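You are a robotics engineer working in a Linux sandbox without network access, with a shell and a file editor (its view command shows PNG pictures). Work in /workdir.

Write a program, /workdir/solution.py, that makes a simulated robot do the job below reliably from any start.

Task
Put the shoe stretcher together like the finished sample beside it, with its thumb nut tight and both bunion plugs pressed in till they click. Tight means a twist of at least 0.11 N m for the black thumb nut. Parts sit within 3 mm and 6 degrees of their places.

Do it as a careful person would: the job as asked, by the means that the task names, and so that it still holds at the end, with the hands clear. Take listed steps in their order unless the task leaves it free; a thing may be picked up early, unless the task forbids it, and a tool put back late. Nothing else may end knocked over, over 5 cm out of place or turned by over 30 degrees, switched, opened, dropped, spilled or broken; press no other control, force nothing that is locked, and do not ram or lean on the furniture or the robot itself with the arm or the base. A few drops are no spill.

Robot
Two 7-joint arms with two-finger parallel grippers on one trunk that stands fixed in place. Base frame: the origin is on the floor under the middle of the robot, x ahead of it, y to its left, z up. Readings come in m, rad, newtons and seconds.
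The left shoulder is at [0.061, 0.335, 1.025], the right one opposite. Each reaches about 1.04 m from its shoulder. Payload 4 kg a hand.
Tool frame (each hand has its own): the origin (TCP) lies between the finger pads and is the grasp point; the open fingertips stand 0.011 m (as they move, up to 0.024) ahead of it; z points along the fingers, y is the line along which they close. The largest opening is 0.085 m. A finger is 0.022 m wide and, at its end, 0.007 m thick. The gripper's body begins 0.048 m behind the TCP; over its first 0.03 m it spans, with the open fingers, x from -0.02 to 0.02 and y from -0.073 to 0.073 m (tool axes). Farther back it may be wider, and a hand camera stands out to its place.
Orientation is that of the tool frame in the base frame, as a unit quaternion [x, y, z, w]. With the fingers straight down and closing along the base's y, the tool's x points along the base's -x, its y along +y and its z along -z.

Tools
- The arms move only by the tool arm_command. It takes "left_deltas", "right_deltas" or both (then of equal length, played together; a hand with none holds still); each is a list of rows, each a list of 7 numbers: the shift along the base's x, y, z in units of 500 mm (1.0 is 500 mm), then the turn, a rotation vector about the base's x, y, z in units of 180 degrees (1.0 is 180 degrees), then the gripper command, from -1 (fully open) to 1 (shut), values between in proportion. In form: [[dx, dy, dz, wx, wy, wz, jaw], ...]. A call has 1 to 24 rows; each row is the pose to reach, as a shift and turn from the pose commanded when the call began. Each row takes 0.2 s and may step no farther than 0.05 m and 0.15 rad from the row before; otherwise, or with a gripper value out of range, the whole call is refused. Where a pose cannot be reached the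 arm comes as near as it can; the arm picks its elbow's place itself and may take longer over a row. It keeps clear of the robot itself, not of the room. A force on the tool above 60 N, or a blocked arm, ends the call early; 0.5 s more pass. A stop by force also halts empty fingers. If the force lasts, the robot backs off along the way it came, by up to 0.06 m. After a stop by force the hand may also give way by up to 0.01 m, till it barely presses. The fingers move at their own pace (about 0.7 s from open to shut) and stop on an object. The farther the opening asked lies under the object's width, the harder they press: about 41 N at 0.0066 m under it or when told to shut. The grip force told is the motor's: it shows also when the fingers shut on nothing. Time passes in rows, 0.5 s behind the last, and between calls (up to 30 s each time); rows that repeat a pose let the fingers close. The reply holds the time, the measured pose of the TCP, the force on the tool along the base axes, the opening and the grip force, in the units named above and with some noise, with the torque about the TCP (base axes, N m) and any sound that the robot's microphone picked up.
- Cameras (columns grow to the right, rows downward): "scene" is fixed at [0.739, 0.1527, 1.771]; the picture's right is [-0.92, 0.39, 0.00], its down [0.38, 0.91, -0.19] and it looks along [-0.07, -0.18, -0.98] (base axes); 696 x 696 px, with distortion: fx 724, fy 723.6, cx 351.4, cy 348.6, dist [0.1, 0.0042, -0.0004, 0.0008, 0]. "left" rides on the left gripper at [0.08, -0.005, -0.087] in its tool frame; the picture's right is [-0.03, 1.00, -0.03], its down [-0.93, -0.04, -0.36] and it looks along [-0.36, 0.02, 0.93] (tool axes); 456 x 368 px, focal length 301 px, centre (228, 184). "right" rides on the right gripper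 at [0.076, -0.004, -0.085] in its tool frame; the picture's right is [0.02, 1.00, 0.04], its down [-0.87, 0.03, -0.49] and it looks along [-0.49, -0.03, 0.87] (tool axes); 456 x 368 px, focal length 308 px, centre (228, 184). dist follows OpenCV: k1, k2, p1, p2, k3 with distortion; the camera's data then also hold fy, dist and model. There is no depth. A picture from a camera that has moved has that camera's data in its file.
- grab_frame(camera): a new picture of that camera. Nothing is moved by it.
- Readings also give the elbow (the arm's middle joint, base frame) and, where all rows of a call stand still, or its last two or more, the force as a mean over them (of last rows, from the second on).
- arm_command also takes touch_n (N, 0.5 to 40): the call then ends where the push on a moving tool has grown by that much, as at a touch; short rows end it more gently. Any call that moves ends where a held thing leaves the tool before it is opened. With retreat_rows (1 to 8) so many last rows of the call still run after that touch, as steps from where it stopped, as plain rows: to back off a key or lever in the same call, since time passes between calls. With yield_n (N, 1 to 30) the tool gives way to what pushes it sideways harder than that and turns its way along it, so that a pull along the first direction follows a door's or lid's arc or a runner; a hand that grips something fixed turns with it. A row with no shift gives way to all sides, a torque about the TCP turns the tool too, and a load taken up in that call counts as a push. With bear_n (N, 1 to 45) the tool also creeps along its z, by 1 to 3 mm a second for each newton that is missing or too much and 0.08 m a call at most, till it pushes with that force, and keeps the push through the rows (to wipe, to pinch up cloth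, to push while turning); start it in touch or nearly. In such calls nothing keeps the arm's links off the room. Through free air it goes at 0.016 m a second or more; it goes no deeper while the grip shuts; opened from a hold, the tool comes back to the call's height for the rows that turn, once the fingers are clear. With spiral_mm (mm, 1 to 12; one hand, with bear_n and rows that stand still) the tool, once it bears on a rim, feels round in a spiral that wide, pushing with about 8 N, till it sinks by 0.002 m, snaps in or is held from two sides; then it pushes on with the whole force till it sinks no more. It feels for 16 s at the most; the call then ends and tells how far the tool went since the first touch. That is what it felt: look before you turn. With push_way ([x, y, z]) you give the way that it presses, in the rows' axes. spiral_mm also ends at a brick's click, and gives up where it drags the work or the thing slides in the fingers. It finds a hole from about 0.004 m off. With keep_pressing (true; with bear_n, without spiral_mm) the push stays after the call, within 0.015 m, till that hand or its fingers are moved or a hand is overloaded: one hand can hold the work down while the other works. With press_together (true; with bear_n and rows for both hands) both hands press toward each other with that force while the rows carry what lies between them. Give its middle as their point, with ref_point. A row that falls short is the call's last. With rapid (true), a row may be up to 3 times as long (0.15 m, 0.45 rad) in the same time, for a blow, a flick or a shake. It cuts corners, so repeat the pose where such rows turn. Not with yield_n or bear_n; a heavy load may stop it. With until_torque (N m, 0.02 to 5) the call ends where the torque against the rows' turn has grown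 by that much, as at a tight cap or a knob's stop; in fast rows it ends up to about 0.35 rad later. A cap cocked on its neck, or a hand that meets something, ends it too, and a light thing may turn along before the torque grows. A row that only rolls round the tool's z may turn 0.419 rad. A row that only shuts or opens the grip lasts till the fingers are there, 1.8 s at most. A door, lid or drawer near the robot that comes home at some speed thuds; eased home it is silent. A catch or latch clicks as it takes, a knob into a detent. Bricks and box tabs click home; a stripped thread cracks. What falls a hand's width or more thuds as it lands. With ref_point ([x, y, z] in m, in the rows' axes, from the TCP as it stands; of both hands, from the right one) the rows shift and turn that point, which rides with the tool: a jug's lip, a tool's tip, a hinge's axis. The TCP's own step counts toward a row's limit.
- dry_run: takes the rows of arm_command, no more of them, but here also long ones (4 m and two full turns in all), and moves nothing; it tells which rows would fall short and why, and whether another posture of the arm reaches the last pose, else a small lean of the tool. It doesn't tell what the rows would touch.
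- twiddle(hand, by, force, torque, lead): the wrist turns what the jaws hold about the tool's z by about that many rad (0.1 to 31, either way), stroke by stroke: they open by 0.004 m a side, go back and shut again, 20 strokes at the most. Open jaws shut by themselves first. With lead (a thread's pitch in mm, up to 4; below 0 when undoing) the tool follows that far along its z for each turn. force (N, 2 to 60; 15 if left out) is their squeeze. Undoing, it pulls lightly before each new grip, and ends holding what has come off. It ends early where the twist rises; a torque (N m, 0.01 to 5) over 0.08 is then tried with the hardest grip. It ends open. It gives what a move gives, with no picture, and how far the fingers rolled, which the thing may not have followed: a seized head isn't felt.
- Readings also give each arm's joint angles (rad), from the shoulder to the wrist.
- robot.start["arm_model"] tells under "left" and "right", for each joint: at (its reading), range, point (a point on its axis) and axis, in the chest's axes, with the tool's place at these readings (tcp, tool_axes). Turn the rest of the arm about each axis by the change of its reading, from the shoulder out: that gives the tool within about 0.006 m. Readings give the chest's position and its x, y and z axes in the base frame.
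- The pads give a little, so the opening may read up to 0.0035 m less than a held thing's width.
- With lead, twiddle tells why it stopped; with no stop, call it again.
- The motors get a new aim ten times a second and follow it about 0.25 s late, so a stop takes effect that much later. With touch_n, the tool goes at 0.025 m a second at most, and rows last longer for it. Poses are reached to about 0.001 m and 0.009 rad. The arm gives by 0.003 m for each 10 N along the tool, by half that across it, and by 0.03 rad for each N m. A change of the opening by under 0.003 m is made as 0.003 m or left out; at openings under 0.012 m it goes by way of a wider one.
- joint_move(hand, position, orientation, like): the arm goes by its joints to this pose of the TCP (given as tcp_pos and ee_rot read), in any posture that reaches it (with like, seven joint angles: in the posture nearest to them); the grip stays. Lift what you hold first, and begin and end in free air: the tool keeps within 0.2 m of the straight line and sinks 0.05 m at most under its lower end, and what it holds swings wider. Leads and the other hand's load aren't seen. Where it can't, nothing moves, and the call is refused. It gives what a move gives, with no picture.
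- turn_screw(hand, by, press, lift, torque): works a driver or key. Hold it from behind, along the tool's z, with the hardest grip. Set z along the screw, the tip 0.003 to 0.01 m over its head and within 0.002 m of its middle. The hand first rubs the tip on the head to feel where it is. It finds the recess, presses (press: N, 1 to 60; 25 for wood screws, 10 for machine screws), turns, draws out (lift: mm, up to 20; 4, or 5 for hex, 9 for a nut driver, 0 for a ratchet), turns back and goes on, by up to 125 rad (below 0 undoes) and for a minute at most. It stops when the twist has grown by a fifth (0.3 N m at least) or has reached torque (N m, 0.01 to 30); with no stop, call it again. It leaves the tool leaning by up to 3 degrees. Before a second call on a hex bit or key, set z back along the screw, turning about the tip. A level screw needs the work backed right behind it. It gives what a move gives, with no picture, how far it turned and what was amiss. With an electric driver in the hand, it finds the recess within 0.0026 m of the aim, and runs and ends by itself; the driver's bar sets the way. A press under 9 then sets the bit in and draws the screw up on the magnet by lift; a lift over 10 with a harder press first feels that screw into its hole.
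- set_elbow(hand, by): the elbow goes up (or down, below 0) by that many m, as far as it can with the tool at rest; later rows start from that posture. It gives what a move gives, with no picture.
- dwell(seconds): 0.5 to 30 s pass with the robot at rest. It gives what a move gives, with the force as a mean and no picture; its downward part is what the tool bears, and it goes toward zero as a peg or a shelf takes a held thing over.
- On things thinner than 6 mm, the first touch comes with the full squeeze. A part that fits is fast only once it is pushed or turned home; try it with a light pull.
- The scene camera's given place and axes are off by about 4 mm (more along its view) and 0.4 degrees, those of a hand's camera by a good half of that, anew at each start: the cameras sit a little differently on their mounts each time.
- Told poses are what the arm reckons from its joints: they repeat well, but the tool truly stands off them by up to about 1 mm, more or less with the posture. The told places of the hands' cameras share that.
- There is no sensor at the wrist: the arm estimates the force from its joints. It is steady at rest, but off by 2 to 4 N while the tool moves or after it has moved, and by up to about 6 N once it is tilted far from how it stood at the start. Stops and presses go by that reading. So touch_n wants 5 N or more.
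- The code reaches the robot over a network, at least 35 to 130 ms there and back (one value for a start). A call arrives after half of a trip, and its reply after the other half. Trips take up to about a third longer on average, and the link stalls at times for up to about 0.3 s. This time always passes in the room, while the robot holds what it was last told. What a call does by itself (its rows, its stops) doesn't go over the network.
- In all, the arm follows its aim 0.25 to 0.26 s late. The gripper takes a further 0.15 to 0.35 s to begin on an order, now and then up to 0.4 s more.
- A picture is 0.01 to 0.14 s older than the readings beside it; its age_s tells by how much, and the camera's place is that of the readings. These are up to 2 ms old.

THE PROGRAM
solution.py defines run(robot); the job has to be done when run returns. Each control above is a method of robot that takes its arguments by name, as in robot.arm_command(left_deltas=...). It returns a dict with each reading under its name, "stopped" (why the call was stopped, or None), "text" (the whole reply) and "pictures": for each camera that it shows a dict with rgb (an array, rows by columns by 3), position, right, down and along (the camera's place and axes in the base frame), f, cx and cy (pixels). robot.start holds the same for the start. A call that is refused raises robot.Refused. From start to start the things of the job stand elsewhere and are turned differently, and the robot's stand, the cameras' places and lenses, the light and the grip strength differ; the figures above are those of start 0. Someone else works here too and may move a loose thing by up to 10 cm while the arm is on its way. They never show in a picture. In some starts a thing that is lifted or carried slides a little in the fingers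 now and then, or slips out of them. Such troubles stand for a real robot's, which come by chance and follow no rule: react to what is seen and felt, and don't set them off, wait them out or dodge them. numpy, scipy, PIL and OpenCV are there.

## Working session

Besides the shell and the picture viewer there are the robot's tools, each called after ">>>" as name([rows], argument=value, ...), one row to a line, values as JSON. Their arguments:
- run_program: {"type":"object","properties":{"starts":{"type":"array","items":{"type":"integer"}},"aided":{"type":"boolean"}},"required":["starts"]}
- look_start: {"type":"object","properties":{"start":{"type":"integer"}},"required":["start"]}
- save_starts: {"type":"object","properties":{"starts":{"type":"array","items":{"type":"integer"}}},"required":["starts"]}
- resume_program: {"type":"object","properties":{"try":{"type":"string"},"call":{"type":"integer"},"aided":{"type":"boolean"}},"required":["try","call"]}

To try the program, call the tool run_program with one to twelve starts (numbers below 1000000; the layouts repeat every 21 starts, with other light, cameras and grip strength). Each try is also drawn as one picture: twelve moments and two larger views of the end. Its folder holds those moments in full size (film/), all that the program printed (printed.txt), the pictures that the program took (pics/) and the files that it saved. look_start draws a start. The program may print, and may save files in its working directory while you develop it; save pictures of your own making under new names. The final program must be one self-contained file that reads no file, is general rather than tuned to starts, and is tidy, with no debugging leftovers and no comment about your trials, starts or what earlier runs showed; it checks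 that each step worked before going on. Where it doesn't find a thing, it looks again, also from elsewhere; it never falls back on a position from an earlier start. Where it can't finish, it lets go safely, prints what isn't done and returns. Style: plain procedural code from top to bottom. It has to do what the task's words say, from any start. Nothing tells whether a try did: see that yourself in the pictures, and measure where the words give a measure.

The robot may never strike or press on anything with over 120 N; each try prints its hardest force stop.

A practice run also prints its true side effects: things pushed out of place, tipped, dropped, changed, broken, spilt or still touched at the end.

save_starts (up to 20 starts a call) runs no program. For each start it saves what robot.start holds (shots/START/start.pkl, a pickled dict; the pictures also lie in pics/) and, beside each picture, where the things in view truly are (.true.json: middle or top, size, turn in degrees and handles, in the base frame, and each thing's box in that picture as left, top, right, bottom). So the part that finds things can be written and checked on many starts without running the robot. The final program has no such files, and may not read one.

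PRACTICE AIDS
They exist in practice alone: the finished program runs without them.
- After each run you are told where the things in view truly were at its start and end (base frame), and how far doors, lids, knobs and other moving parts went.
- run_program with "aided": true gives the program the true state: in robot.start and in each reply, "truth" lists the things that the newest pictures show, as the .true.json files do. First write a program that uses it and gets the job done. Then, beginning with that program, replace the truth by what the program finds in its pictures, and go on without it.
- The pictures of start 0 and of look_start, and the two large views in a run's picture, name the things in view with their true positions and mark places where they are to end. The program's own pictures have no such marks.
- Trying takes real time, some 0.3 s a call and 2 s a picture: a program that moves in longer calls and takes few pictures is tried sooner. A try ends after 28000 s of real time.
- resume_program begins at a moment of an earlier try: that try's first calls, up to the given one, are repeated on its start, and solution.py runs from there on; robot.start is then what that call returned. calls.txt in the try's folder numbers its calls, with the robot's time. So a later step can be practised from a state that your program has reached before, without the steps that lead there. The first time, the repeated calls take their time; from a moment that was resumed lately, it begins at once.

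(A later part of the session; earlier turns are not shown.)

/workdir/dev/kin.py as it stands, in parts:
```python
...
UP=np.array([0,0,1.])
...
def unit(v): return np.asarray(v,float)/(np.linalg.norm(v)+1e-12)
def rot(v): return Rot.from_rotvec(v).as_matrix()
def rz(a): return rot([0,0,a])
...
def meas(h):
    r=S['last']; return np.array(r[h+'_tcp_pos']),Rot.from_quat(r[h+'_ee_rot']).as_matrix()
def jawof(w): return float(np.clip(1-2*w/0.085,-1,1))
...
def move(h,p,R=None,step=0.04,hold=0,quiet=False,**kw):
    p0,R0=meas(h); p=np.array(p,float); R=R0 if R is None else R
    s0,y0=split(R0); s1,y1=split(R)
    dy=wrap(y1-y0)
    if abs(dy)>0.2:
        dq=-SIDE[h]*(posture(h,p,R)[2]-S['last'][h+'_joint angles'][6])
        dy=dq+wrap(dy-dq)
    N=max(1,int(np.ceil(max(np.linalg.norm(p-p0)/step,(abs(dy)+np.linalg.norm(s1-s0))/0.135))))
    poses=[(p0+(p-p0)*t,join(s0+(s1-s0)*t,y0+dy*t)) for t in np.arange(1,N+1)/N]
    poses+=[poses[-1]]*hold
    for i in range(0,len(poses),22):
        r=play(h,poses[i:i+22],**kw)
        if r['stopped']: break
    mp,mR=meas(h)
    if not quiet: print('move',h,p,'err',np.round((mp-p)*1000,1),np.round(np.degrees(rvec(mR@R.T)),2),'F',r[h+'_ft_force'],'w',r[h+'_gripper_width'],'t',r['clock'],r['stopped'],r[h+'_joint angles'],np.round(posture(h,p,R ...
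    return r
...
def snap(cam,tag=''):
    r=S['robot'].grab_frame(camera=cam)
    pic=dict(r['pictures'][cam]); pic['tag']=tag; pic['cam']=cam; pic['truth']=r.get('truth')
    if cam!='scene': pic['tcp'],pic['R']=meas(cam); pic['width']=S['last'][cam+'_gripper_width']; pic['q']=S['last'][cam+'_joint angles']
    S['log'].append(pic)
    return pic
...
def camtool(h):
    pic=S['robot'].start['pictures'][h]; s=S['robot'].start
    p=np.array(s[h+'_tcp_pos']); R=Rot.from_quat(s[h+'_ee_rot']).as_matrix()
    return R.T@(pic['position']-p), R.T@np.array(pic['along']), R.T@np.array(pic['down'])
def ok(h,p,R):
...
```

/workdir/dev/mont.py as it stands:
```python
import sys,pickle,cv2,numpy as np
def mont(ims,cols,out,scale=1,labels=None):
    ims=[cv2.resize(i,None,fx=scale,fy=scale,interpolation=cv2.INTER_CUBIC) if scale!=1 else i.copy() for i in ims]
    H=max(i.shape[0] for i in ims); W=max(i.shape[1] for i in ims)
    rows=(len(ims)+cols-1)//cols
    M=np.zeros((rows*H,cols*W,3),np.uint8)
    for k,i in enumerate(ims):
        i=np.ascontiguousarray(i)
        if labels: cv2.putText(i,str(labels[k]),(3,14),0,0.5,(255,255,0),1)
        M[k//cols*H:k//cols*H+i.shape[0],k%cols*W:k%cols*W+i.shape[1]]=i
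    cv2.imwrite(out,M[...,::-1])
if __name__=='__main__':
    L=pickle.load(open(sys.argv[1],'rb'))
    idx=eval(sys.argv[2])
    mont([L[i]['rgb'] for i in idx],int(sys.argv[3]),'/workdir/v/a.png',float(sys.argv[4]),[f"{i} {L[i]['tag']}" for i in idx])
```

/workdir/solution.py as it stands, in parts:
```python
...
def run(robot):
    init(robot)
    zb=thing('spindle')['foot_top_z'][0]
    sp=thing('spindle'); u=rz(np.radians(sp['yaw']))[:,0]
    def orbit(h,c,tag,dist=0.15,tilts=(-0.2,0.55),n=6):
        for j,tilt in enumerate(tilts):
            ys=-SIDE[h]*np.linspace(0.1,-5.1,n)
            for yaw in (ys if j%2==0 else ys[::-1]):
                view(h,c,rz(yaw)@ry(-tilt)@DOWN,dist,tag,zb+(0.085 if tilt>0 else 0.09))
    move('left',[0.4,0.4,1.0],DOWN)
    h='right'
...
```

View /workdir/v/a.png

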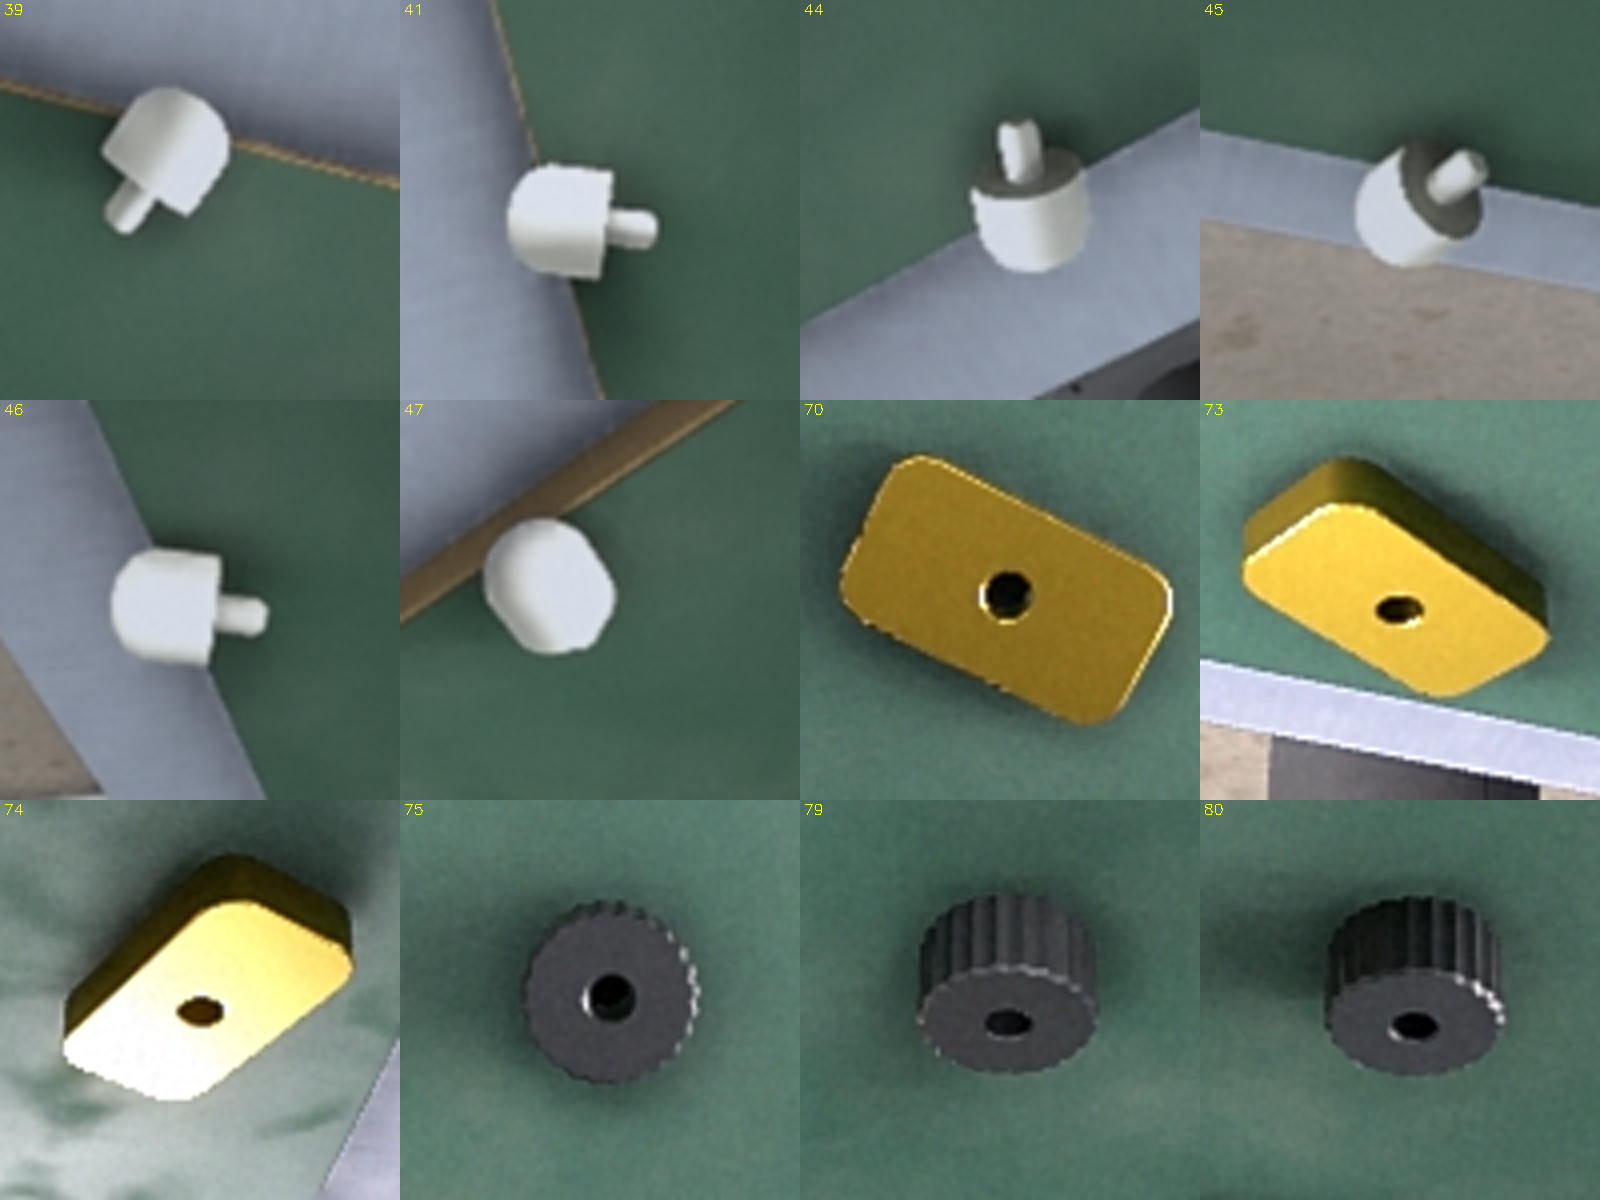

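View /workdir/v/b.png

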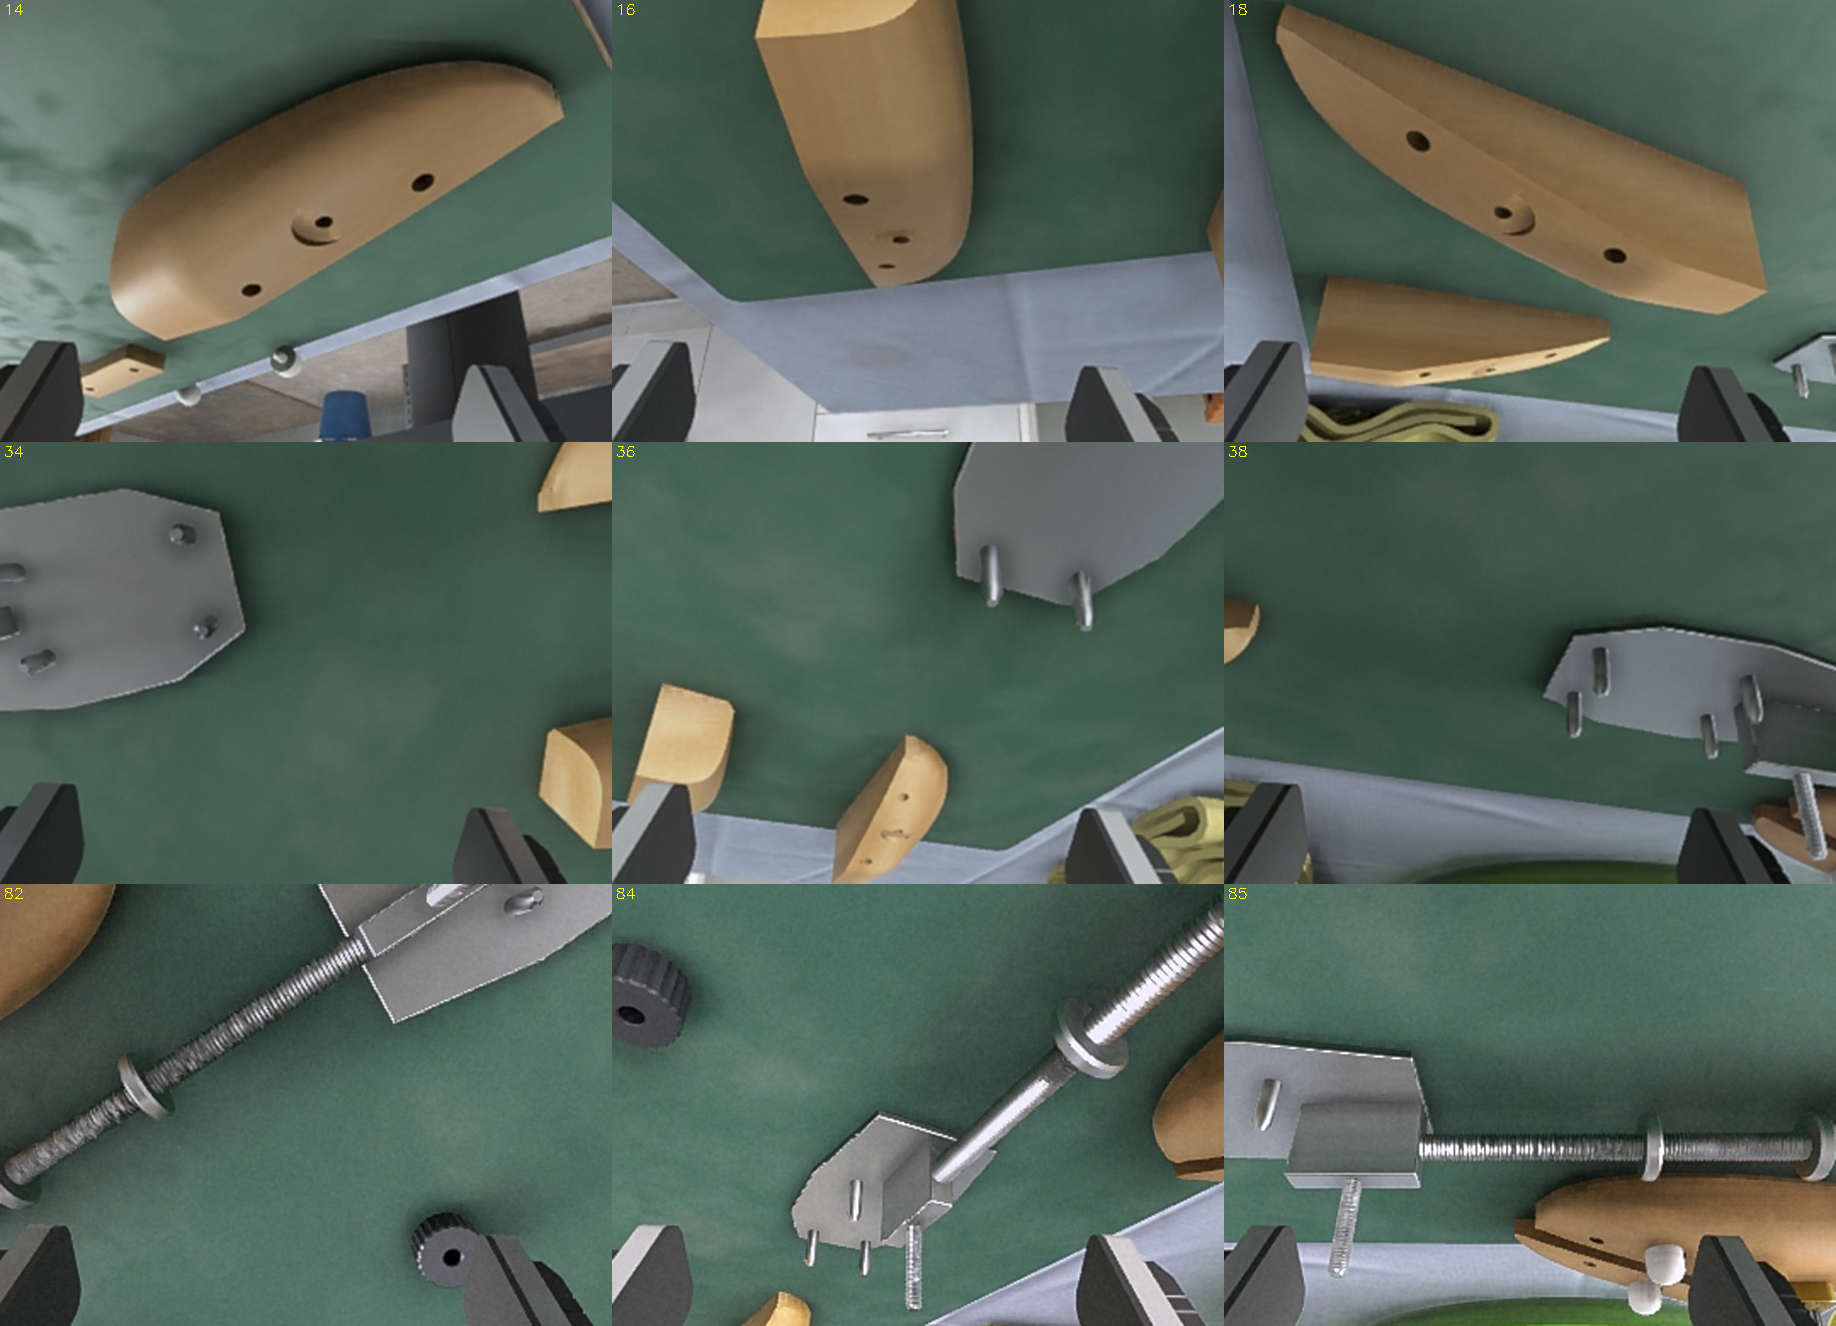

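```bash
cd /workdir; cat > dev/vis0.py <<'EOF'
import numpy as np, cv2, pickle
from scipy.spatial import ConvexHull
from kin import unit,rot,rz,ry,rx,rvec,Rot,UP,wrap
from mont import mont
MM=0.001
def pose(R=np.eye(3),p=(0,0,0)):
    T=np.eye(4); T[:3,:3]=R; T[:3,3]=p; return T
inv=np.linalg.inv
def put(T,P): return np.asarray(P)@T[:3,:3].T+T[:3,3]
def camT(pic):
    R=Rot.from_matrix(np.array([pic['right'],pic['down'],pic['along']]).T).as_matrix()
    return pose(R,pic['position'])
def project(pic,P,T=None):
    T=pic['T'] if T is None else T
    c=(np.asarray(P)-T[:3,3])@T[:3,:3]; z=np.maximum(c[...,2],1e-3)
    x,y=c[...,0]/z,c[...,1]/z
    if pic.get('dist') is not None:
        k1,k2,p1,p2,k3=pic['dist']; r=np.minimum(x*x+y*y,1.); g=1+r*(k1+r*(k2+r*k3))
        x,y=x*g+2*p1*x*y+p2*(r+2*x*x),y*g+p1*(r+2*y*y)+2*p2*x*y
    return np.stack([pic['f']*x+pic['cx']-.5,pic.get('fy',pic['f'])*y+pic['cy']-.5],-1)
def prep(pic):
    pic['T']=camT(pic)
    g=np.log(cv2.GaussianBlur(pic['rgb'].astype(np.float32),(0,0),0.6)+60)
    pic['ch']=np.dstack([g.mean(2),1.6*(g[...,0]-g[...,1]),1.0*((g[...,0]+g[...,1])/2-g[...,2])]).astype(np.float32)
    return pic
def solid(v):
    v=np.asarray(v,float); h=ConvexHull(v); eq=h.equations
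    i,k=np.nonzero(h.neighbors>np.arange(len(eq))[:,None]); j=h.neighbors[i,k]
    c=np.sum(eq[i,:3]*eq[j,:3],1); m=c<0.99999; i,j,k=i[m],j[m],k[m]
    return dict(v=v,a=h.simplices[i,(k+1)%3],b=h.simplices[i,(k+2)%3],n0=eq[i],n1=eq[j],sharp=c[m]<0.6,planes=np.unique(eq.round(6),axis=0))
def ring(v):
    n=len(v); return dict(v=np.asarray(v),a=np.arange(n),b=(np.arange(n)+1)%n,ring=True)
def hidden(P,eye,s,margin):
    pl=s['planes']; a=P@pl[:,:3].T+pl[:,3]-margin; b=pl[:,:3]@eye+pl[:,3]-margin
    with np.errstate(divide='ignore',invalid='ignore'): t=a/(a-b)
    lo=np.where((a>0),np.where(b>0,2,t),0).max(1); hi=np.where((a<=0)&(b>0),t,1).min(1)
    return lo<hi
def outline(model,eye,gap,creases=True):
    out=[]; off=0
    for s in model:
        if s.get('ring'):
            v=s['v']; n=unit(np.cross(v[len(v)//3]-v[0],v[2*len(v)//3]-v[0])); m=np.full(len(v),unit(eye-v[0])@n>0.35)
        else:
            f0=s['n0'][:,:3]@eye+s['n0'][:,3]>0; f1=s['n1'][:,:3]@eye+s['n1'][:,3]>0
            m=(f0!=f1)|(f0&f1&s['sharp']&creases)
        a,b=s['a'][m],s['b'][m]
        if len(a):
            d=s['v'][b]-s['v'][a]; L=np.linalg.norm(np.cross(d,unit(eye-s['v'].mean(0))),axis=1)+1e-9; c=np.cumsum(L)
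            at=np.arange(gap/2,c[-1],gap); e=np.searchsorted(c,at); t=1-(c[e]-at)/L[e]
            P=s['v'][a[e]]+d[e]*t[:,None]; vis=np.ones(len(P),bool)
            if not s.get('ring'):
                for o in model:
                    if o is not s and not o.get('ring'): vis&=~hidden(P,eye,o,-0.00015)
            out.append(np.c_[a[e]+off,b[e]+off,t][vis])
        off+=len(s['v'])
    o=np.vstack(out); return o[:,0].astype(int),o[:,1].astype(int),o[:,2]
def verts(model): return np.vstack([s['v'] for s in model])
def sample(img,uv): return cv2.remap(img,uv[...,0].astype(np.float32),uv[...,1].astype(np.float32),cv2.INTER_LINEAR,borderMode=cv2.BORDER_REPLICATE)
def edges(pic,uv,n,reach):
    ts=np.arange(-reach*2-1,reach*2+1.01,0.5); tg=np.c_[-n[:,1],n[:,0]]
    g=uv[:,None]+n[:,None]*ts[None,:,None]
    pr=sum(sample(pic['ch'],g+k*tg[:,None]) for k in (-1.2,0,1.2))/3
    e=np.linalg.norm(pr[:,2:]-pr[:,:-2],axis=2); ts=ts[1:-1]
    mid=e[:,1:-1]; pk=(mid>=e[:,:-2])&(mid>e[:,2:])
    sc=pk*mid**2/(mid**2+0.08**2)*np.exp(-0.5*(ts[1:-1]/reach)**2)
    k=sc.argmax(1); r=np.arange(len(k)); l,c,h=e[r,k],e[r,k+1],e[r,k+2]
    off=ts[k+1]+0.25*np.clip((l-h)/(l-2*c+h-1e-9),-1,1)
    return off,(c**2/(c**2+0.04**2))*(sc[r,k]>0)
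def observe(pic,model,T,reach,occ=(),gap=0.0012,Tc=None,creases=True):
    Tc=pic['T'] if Tc is None else Tc
    eye=put(inv(T),Tc[:3,3]); a,b,t=outline(model,eye,gap,creases); V=put(T,verts(model))
    P=V[a]+(V[b]-V[a])*t[:,None]; uv=project(pic,P,Tc); d=project(pic,P+1e-3*(V[b]-V[a]),Tc)-uv
    n=np.c_[d[:,1],-d[:,0]]/(np.linalg.norm(d,axis=1)[:,None]+1e-15)
    H,W=pic['rgb'].shape[:2]; m=(uv[:,0]>3)&(uv[:,0]<W-4)&(uv[:,1]>3)&(uv[:,1]<H-4)
    for om,oT in occ:
        for o in om:
            if not o.get('ring'): m&=~hidden(put(inv(oT),P),put(inv(oT),Tc[:3,3]),o,0.001)
    a,b,t,uv,n=a[m],b[m],t[m],uv[m],n[m]
    if not len(a): return dict(a=a,b=b,t=t,n=n,goal=uv,w=t,uv=uv,off=t)
    off,w=edges(pic,uv,n,reach)
    return dict(a=a,b=b,t=t,n=n,goal=uv+n*off[:,None],w=w,uv=uv,off=off)
def overlay(pic,o,z=3,box=None):
    im=cv2.resize(pic['rgb'],None,fx=z,fy=z,interpolation=cv2.INTER_CUBIC)
    for u,off,w in zip(o['uv'],o['off'],o['w']):
        cv2.circle(im,tuple(np.round(((u+.5)*z-.5)*8).astype(int)),7,(0,255,255) if abs(off)<0.8 and w>0.3 else (255,0,0),-1,cv2.LINE_AA,3)
    if box is None:
        lo=np.maximum(o['uv'].min(0)-8,0); hi=o['uv'].max(0)+8; box=[*lo,*hi]
    b=(np.array(box)*z).astype(int); return im[b[1]:b[3],b[0]:b[2]]
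def prism(xy,z0,z1): xy=np.asarray(xy); return np.vstack([np.c_[xy,np.full(len(xy),z)] for z in (z0,z1)])
def circle(r,n=24): a=np.arange(n)*2*np.pi/n; return r*np.c_[np.cos(a),np.sin(a)]
def lathe(prof,n=24): return np.vstack([np.c_[circle(r,n),np.full(n,z)] for r,z in prof])
def fingerverts(th,w):
    half,tip,length,t1,t2,r,dy=th
    a=np.linspace(0,np.pi/2,5); out=[]
    lift=np.sqrt(57.15**2-(w/2-5.2)**2)-np.sqrt(57.15**2-(42.6-5.2)**2)
    xz=np.array([[s*(half-r+r*np.cos(k)),tip-r+r*np.sin(k)] for s in (1,-1) for k in a]+[[half,tip-length],[-half,tip-length]])+[0,lift]
    for s in (1,-1):
        for y0,y1 in ((0,t1),(t1,t2)):
            out.append(prism(xz,s*(w/2+dy+y0),s*(w/2+dy+y1))[:,[0,2,1]]*MM)
    return out
def delta(x,c=np.zeros(3)):
    R=rot(x[3:6]); return pose(R,x[:3]+c-R@c)
EOF
cat > dev/fitfinger.py <<'EOF'
from vis0 import *
import sys
views=[]
for s in range(40):
    st=pickle.load(open(f'../shots/{s}/start.pkl','rb'))
    for h in ('left','right'):
        p=prep(dict(st['pictures'][h])); Tt=pose(Rot.from_quat(st[h+'_ee_rot']).as_matrix(),st[h+'_tcp_pos'])
        p['T']=inv(Tt)@p['T']; p['width']=st[h+'_gripper_width']; views.append(p)
th=np.array([11,11,37.5,1.3,7.5,4,0.])
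def fitone(p,th,x0,sched):
    model=[solid(v) for v in fingerverts(th,p['width']*1000)]; V=verts(model); x=x0.copy(); c=p['T'][:3,3]
    pr=1/np.array([.003]*3+[.004]*3)
    for reach in sched:
        o=observe(p,model,delta(x,c),reach)
        P=V[o['a']]+(V[o['b']]-V[o['a']])*o['t'][:,None]
        f=lambda x:np.sum((project(p,put(delta(x,c),P))-o['goal'])*o['n'],1)
        J=np.array([(f(x+1e-6*e)-f(x))/1e-6 for e in np.eye(6)]).T
        for it in range(3):
            r=f(x); w=o['w']/(1+(r/(0.4*reach))**2)/2
            x=x-np.linalg.solve(J.T@(J*w[:,None])+np.diag(pr**2),J.T@(w*r)+pr**2*x)
    return x,np.mean(o['w']*(np.abs(o['off'])<0.7)),o
res=[]
for p in views:
    best=max((fitone(p,th,np.array([dx,dy,dx*.7,0,0,0]),[6,4,3,2,1.5,1]) for dx in (-.002,0,.002) for dy in (-.003,-.001,.001,.003)),key=lambda r:r[1])
    res.append(best)
X=np.array([r[0] for r in res]); print(np.round([r[1] for r in res],2)); print(X.mean(0)*1000,X.std(0)*1000,np.abs(X).max(0)*1000)
pickle.dump(X,open('fx.pkl','wb'))
mont([overlay(views[i],res[i][2],4) for i in (0,1,5)],1,'../v/a.png')
EOF
cd dev; time python3 fitfinger.py
```

```text
[0.64 0.7  0.7  0.61 0.71 0.72 0.63 0.67 0.64 0.7  0.61 0.71 0.68 0.63 0.68 0.69 0.71 0.73 0.65 0.7  0.64 0.67 0.69 0.66 0.68 0.65 0.65 0.67 0.53 0.7  0.5  0.69 0.74 0.67 0.69 0.73 0.57 0.69 0.62
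 0.73 0.64 0.7  0.7  0.72 0.56 0.58 0.68 0.65 0.69 0.71 0.71 0.76 0.71 0.6  0.72 0.65 0.66 0.66 0.73 0.65 0.69 0.72 0.68 0.7  0.68 0.6  0.71 0.65 0.68 0.67 0.72 0.52 0.65 0.65 0.72 0.68 0.7  0.67
 0.68 0.7 ]
[ 0.0894  0.3327 -0.1365  0.2411 -0.6224 -0.195 ] [1.7399 1.5037 2.4588 1.5654 0.6791 1.2458] [4.5224 3.415  4.7672 4.5767 1.9147 3.4539]
real	0m19.879s
user	0m18.550s
sys	0m0.530s
```

View /workdir/v/a.png

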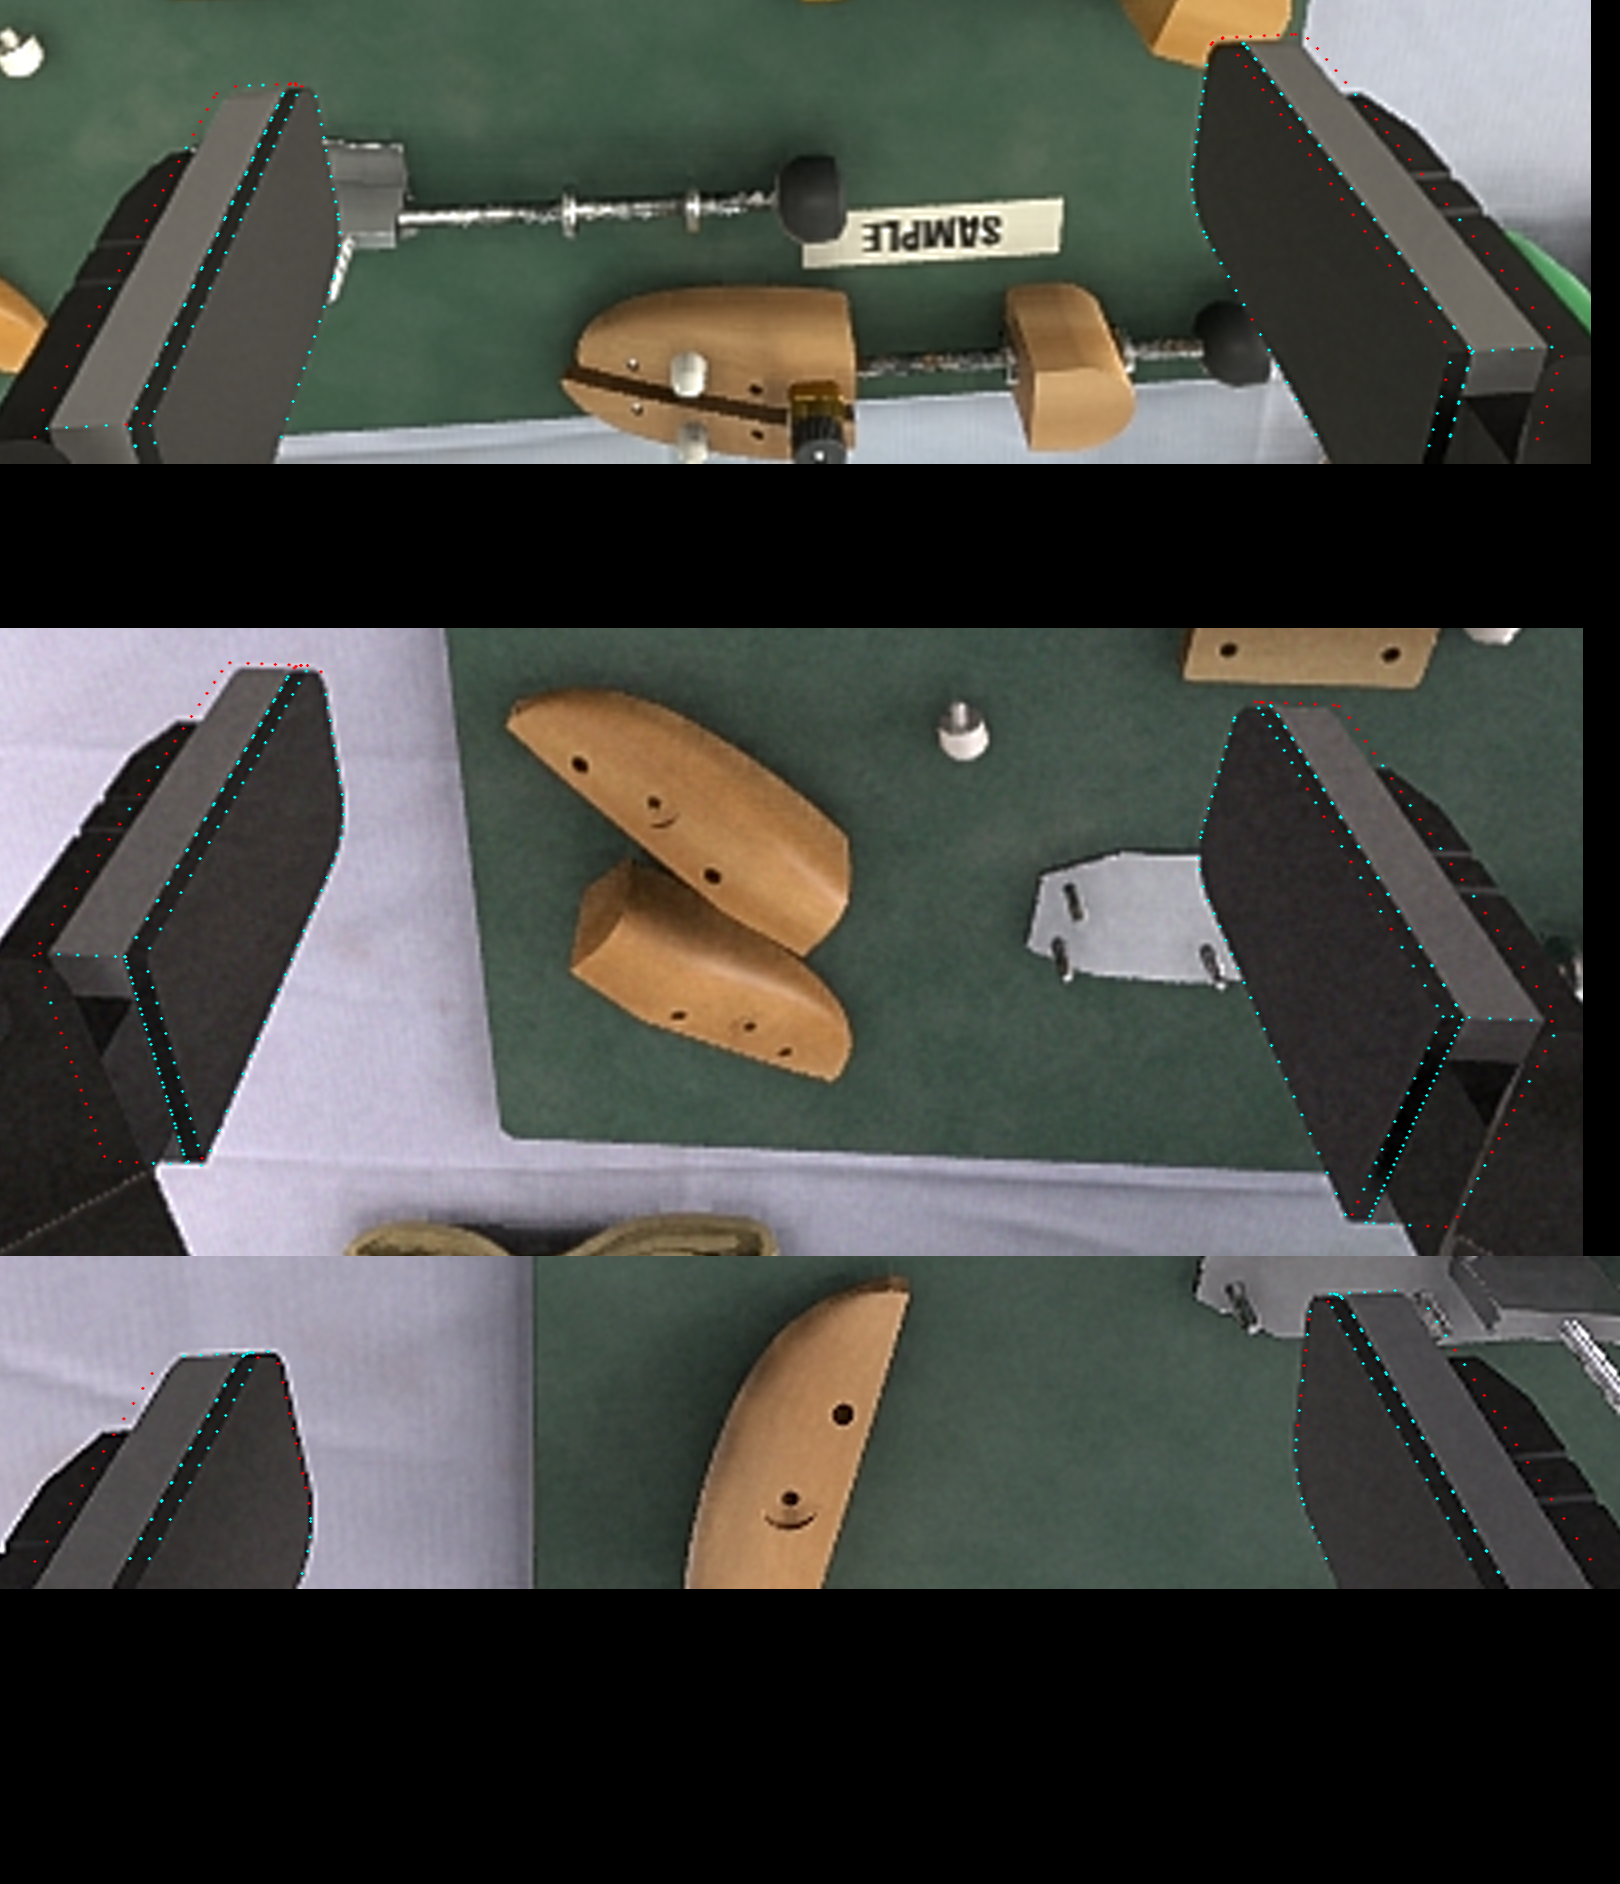

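```bash
cd /workdir/dev; cat >> vis0.py <<'EOF'
def shapefit(views,make,th,sig,X,psig,sched,pivot,occ=lambda p:(),gap=0.0012,quiet=False,keep=None):
    """make(th,view)->list of (kind,verts) in the view's frame; X per-view corrections"""
    th=np.array(th,float); th0=th.copy(); sig=np.broadcast_to(sig,th.shape); pr=1/np.array(psig)**2; nt=len(th)
    for reach in sched:
        obs=[]; cache={}
        for p,x in zip(views,X):
            key=p.get('key',id(p))
            if key not in cache:
                mk=make(th,p); model=[solid(v) if k=='s' else ring(v) for k,v in mk]; V=verts(model)
                dV=np.array([(np.vstack([v for k,v in make(th+1e-3*e,p)])-V)/1e-3 for e in np.eye(nt)])
                cache[key]=model,V,dV
            model,V,dV=cache[key]; c=pivot(p); T=delta(x,c)
            o=observe(p,model,T,reach,occ(p),gap); p['o']=o
            t=o['t'][:,None]; P=V[o['a']]*(1-t)+V[o['b']]*t; dP=dV[:,o['a']]*(1-t)+dV[:,o['b']]*t
            f=lambda x,P:np.sum((project(p,put(delta(x,c),P))-o['goal'])*o['n'],-1)
            r=f(x,P); Jx=np.array([(f(x+1e-6*e,P)-r)/1e-6 for e in np.eye(6)]).T
            Jt=((f(x,P+1e-2*dP)-r)/1e-2).T
            obs.append([r,Jx,Jt,o['w']*(1 if keep is None else keep(P))])
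        for it in range(3):
            A=np.diag(1/sig**2); g=(th-th0)/sig**2; st=[]
            for (r,Jx,Jt,w0),x in zip(obs,X):
                w=w0/(1+(r/(0.4*reach))**2)/2
                Hx=np.linalg.inv(Jx.T@(Jx*w[:,None])+np.diag(pr)); B=Jx.T@(Jt*w[:,None]); gx=Jx.T@(w*r)+pr*x
                A=A+Jt.T@(Jt*w[:,None])-B.T@Hx@B; g=g+Jt.T@(w*r)-B.T@Hx@gx; st.append((Hx,B,gx))
            d=-np.linalg.solve(A,g); th+=d
            for k,(Hx,B,gx) in enumerate(st):
                dx=-Hx@(gx+B@d); X[k]+=dx; obs[k][0]=obs[k][0]+obs[k][1]@dx+obs[k][2]@d
        r=np.concatenate([o[0] for o in obs])
        if not quiet: print(reach,'med',np.round(np.median(np.abs(r)),3),'in',np.round(np.mean(np.abs(r)<0.7),3))
    return th,X,np.sqrt(np.diag(np.linalg.inv(A)))
def fingerverts(th,w):
    half,tip,length,t1,t2,r,dy,lean=th
    a=np.linspace(0,np.pi/2,5); out=[]
    lift=np.sqrt(57.15**2-(w/2-5.2)**2)-np.sqrt(57.15**2-(42.6-5.2)**2)
    xz=np.array([[s*(half-r+r*np.cos(k)),tip-r+r*np.sin(k)] for s in (1,-1) for k in a]+[[half,tip-length],[-half,tip-length]])+[0,lift]
    for s in (1,-1):
        for y0,y1 in ((0,t1),(t1,t2)):
            v=prism(xz,s*(w/2+dy+y0),s*(w/2+dy+y1))[:,[0,2,1]]; v[:,1]+=s*lean*(v[:,2]-tip-lift+18)/37
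            out.append(v*MM)
    return out
EOF
cat > fitfinger2.py <<'EOF'
from vis0 import *
views=[]
for s in range(40):
    st=pickle.load(open(f'../shots/{s}/start.pkl','rb'))
    for h in ('left','right'):
        p=prep(dict(st['pictures'][h])); Tt=pose(Rot.from_quat(st[h+'_ee_rot']).as_matrix(),st[h+'_tcp_pos'])
        p['T']=inv(Tt)@p['T']; p['width']=p['key']=st[h+'_gripper_width']; views.append(p)
X=pickle.load(open('fx.pkl','rb'))
print(set(p['width'] for p in views))
th,X,sd=shapefit(views,lambda th,p:[('s',v) for v in fingerverts(th,p['width']*1000)],[11,11,37.5,1.3,6.8,4,0.,0],2,X,[.002]*3+[.003]*3,[2,1.5,1,1,1,1],lambda p:p['T'][:3,3])
print(th,sd); print(X.mean(0)*1000,X.std(0)*1000,np.abs(X).max(0)*1000)
print(np.round([np.mean(p['o']['w']*(np.abs(p['o']['off'])<0.7)) for p in views],2))
EOF
time python3 fitfinger2.py
```

```text
{0.0853, 0.0851, 0.0852}
2 med 0.148 in 0.893
1.5 med 0.128 in 0.928
1 med 0.125 in 0.936
1 med 0.125 in 0.936
1 med 0.125 in 0.936
1 med 0.125 in 0.937
[10.89   10.6582 37.1918  1.4408  6.6069  4.8736 -0.0813 -0.0329] [0.0335 0.35   0.1182 0.0112 0.0233 0.0811 0.1197 0.0184]
[ 0.1156  0.3157 -0.0045  0.086  -0.0015 -0.1653] [1.7375 1.4896 2.4411 1.3999 0.6692 1.1702] [4.5267 3.3206 4.4802 3.7087 1.8562 3.1933]
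[0.86 0.85 0.89 0.82 0.86 0.95 0.8  0.85 0.81 0.85 0.82 0.84 0.84 0.84 0.85 0.85 0.81 0.88 0.82 0.91 0.8  0.85 0.86 0.87 0.8  0.82 0.79 0.85 0.56 0.83 0.6  0.87 0.92 0.85 0.8  0.88 0.74 0.92 0.81
 0.9  0.86 0.87 0.82 0.87 0.58 0.72 0.87 0.77 0.81 0.92 0.87 0.89 0.83 0.8  0.88 0.83 0.85 0.81 0.87 0.87 0.86 0.89 0.89 0.89 0.89 0.76 0.86 0.8  0.81 0.82 0.86 0.75 0.82 0.85 0.84 0.82 0.84 0.84
 0.82 0.87]
real	0m3.012s
user	0m2.263s
sys	0m0.461s
```

```bash
cd /workdir/dev; cat >> vis0.py <<'EOF'
hullsolid=solid
def solid(g):
    g=np.asarray(g,float)
    if g.ndim==2: return hullsolid(g)
    K,N=g.shape[:2]; v=g.reshape(-1,3); nx=np.roll(g,-1,1)
    side=np.cross(nx[1:]-g[:-1],g[1:]-nx[:-1]); caps=np.cross(g,nx).sum(1)
    f=np.concatenate([np.tile(-caps[0],(1,N,1)),side,np.tile(caps[-1],(1,N,1))])
    f*=np.sign(caps[-1]@(g[-1]-g[0]).mean(0))/(np.linalg.norm(f,axis=2,keepdims=True)+1e-18)
    i=np.arange(K*N).reshape(K,N)
    a=np.r_[i.ravel(),i[:-1].ravel()]; b=np.r_[np.roll(i,-1,1).ravel(),i[1:].ravel()]
    n0=np.concatenate([f[:-1],f[1:-1]]).reshape(-1,3); n1=np.concatenate([f[1:],np.roll(f[1:-1],1,1)]).reshape(-1,3)
    mid=(v[a]+v[b])/2
    return dict(v=v,a=a,b=b,n0=np.c_[n0,-np.sum(n0*mid,1)],n1=np.c_[n1,-np.sum(n1*mid,1)],sharp=np.sum(n0*n1,1)<0.5,planes=np.unique(ConvexHull(v).equations.round(6),axis=0))
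FING=[10.89,10.66,37.19,1.44,6.61,4.87,-0.08,0]
def fingers(w): return [solid(v) for v in fingerverts(FING,w*1000)]
def fitpose(views,model,T0,psig,sched,c,occ=lambda p:(),x0=np.zeros(6)):
    V=put(T0,verts(model)); x=x0.copy(); pr=1/np.array(psig)**2
    for reach in sched:
        R=[];J=[];W=[]
        for p in views:
            o=p['o']=observe(p,model,delta(x,c)@T0,reach,occ(p)); P=V[o['a']]+(V[o['b']]-V[o['a']])*o['t'][:,None]
            f=lambda x:np.sum((project(p,put(delta(x,c),P))-o['goal'])*o['n'],1)
            r=f(x); R.append(r); J.append(np.array([(f(x+1e-6*e)-r)/1e-6 for e in np.eye(6)]).T); W.append(o['w'])
        r=np.concatenate(R); J=np.vstack(J); W=np.concatenate(W)
        for it in range(3):
            w=W/(1+(r/(0.4*reach))**2)/2
            d=-np.linalg.solve(J.T@(J*w[:,None])+np.diag(pr),J.T@(w*r)+pr*x); x+=d; r=r+J@d
    return delta(x,c)@T0,np.mean(W*(np.abs(r)<0.7)),x
def load(path):
    L=[prep(p) for p in pickle.load(open(path,'rb'))]
    for h in ('left','right'):
        ps=[p for p in L if p['cam']==h]
        if not ps: continue
        M=[inv(pose(p['R'],p['tcp']))@p['T'] for p in ps]
        M=pose(Rot.from_matrix([m[:3,:3] for m in M]).mean().as_matrix(),np.mean([m[:3,3] for m in M],0))
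        op=[dict(p,T=M) for p in ps if p['width']>0.084][:8]; fm=fingers(op[0]['width'])
        best=max((fitpose(op[:2],fm,np.eye(4),[.002]*3+[.003]*3,[5,3,2,1],M[:3,3],x0=np.array([dx,dy,dx*.7,0,0,0])) for dx in (-.003,-.001,.001,.003) for dy in (-.003,-.001,.001,.003)),key=lambda r:r[1])
        D,sc,x=fitpose(op,fm,np.eye(4),[.002]*3+[.003]*3,[1,1],M[:3,3],x0=best[2]); print(h,'cal',sc,x*1000)
        for p in ps:
            p['Tt']=p['T']@inv(M); p['T']=p['Tt']@inv(D)@M; p['occ']=[(fingers(p['width']),p['Tt'])]
    return L
def truthpose(p,name,near=None):
    ts=[t for t in p['truth'] if name in t['name']]
    if not ts: return None
    t=ts[0] if near is None else min(ts,key=lambda t:np.linalg.norm(np.array(t['centre'])-near))
    return pose(rz(np.radians(t['yaw'])),[*t['centre'][:2],t['foot_top_z'][0]])
EOF
sed -i 's/(np.vstack(\[v for k,v in make(th+1e-3\*e,p)\])-V)/(np.vstack([np.reshape(v,(-1,3)) for k,v in make(th+1e-3*e,p)])-V)/' vis0.py
cat > rect.py <<'EOF'
from vis0 import *
A=load('../runs/006_start33/log.pkl'); B=load('../runs/006_start12/log.pkl')
for L in (A,B):
    for p in L: del p['ch']
pickle.dump((A,B),open('cal.pkl','wb'))
def rectify(p,T,xr,yr,z,res=0.2,side=False):
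    xs=np.arange(*xr,res); ys=np.arange(yr[1],yr[0],-res); g=np.stack([*np.meshgrid(xs,ys),np.full((len(ys),len(xs)),z)],-1)*MM
    if side: g=g[...,[0,2,1]]
    im=sample(p['rgb'],project(p,put(T,g))); o=im.copy()
    for x in range(xr[0],xr[1],10): cv2.line(o,(int((x-xr[0])/res),0),(int((x-xr[0])/res),9999),(0,255,255),1); cv2.putText(im,str(x),(int((x-xr[0])/res),12),0,0.45,(255,255,0),1)
    for y in range(yr[0],yr[1],10): cv2.line(o,(0,int((yr[1]-y)/res)),(9999,int((yr[1]-y)/res)),(0,255,255),1); cv2.putText(im,str(y),(0,int((yr[1]-y)/res)),0,0.45,(255,255,0),1)
    return cv2.addWeighted(im,.75,o,.25,0)
ims=[rectify(B[8],truthpose(B[8],'long'),(-80,80),(-30,30),28),rectify(B[18],truthpose(B[18],'long'),(-80,80),(-10,50),-18.5,side=True),
rectify(A[30],truthpose(A[30],'spindle'),(20,180),(-40,40),2),rectify(B[85],truthpose(B[85],'spindle'),(-20,140),(-10,70),0,side=True),
rectify(A[82],truthpose(A[82],'spindle'),(-170,-10),(-30,30),18),rectify(A[57],truthpose(A[57],'heel'),(-30,30),(-30,30),50)]
mont(ims,2,'../v/a.png')
EOF
python3 rect.py
```

```text
left cal 0.8233974 [-1.875  -0.1305 -2.6764 -4.5412  0.0867  0.9747]
right cal 0.72392267 [ 0.6942 -0.3543 -0.4369 -2.9096 -1.062  -1.7186]
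left cal 0.8248701 [ 1.4148  0.5273 -0.8956 -0.0961  2.6407  3.1918]
right cal 0.75738347 [ 2.6792 -0.9391 -0.4425  3.5574  2.5345  0.8804]
```

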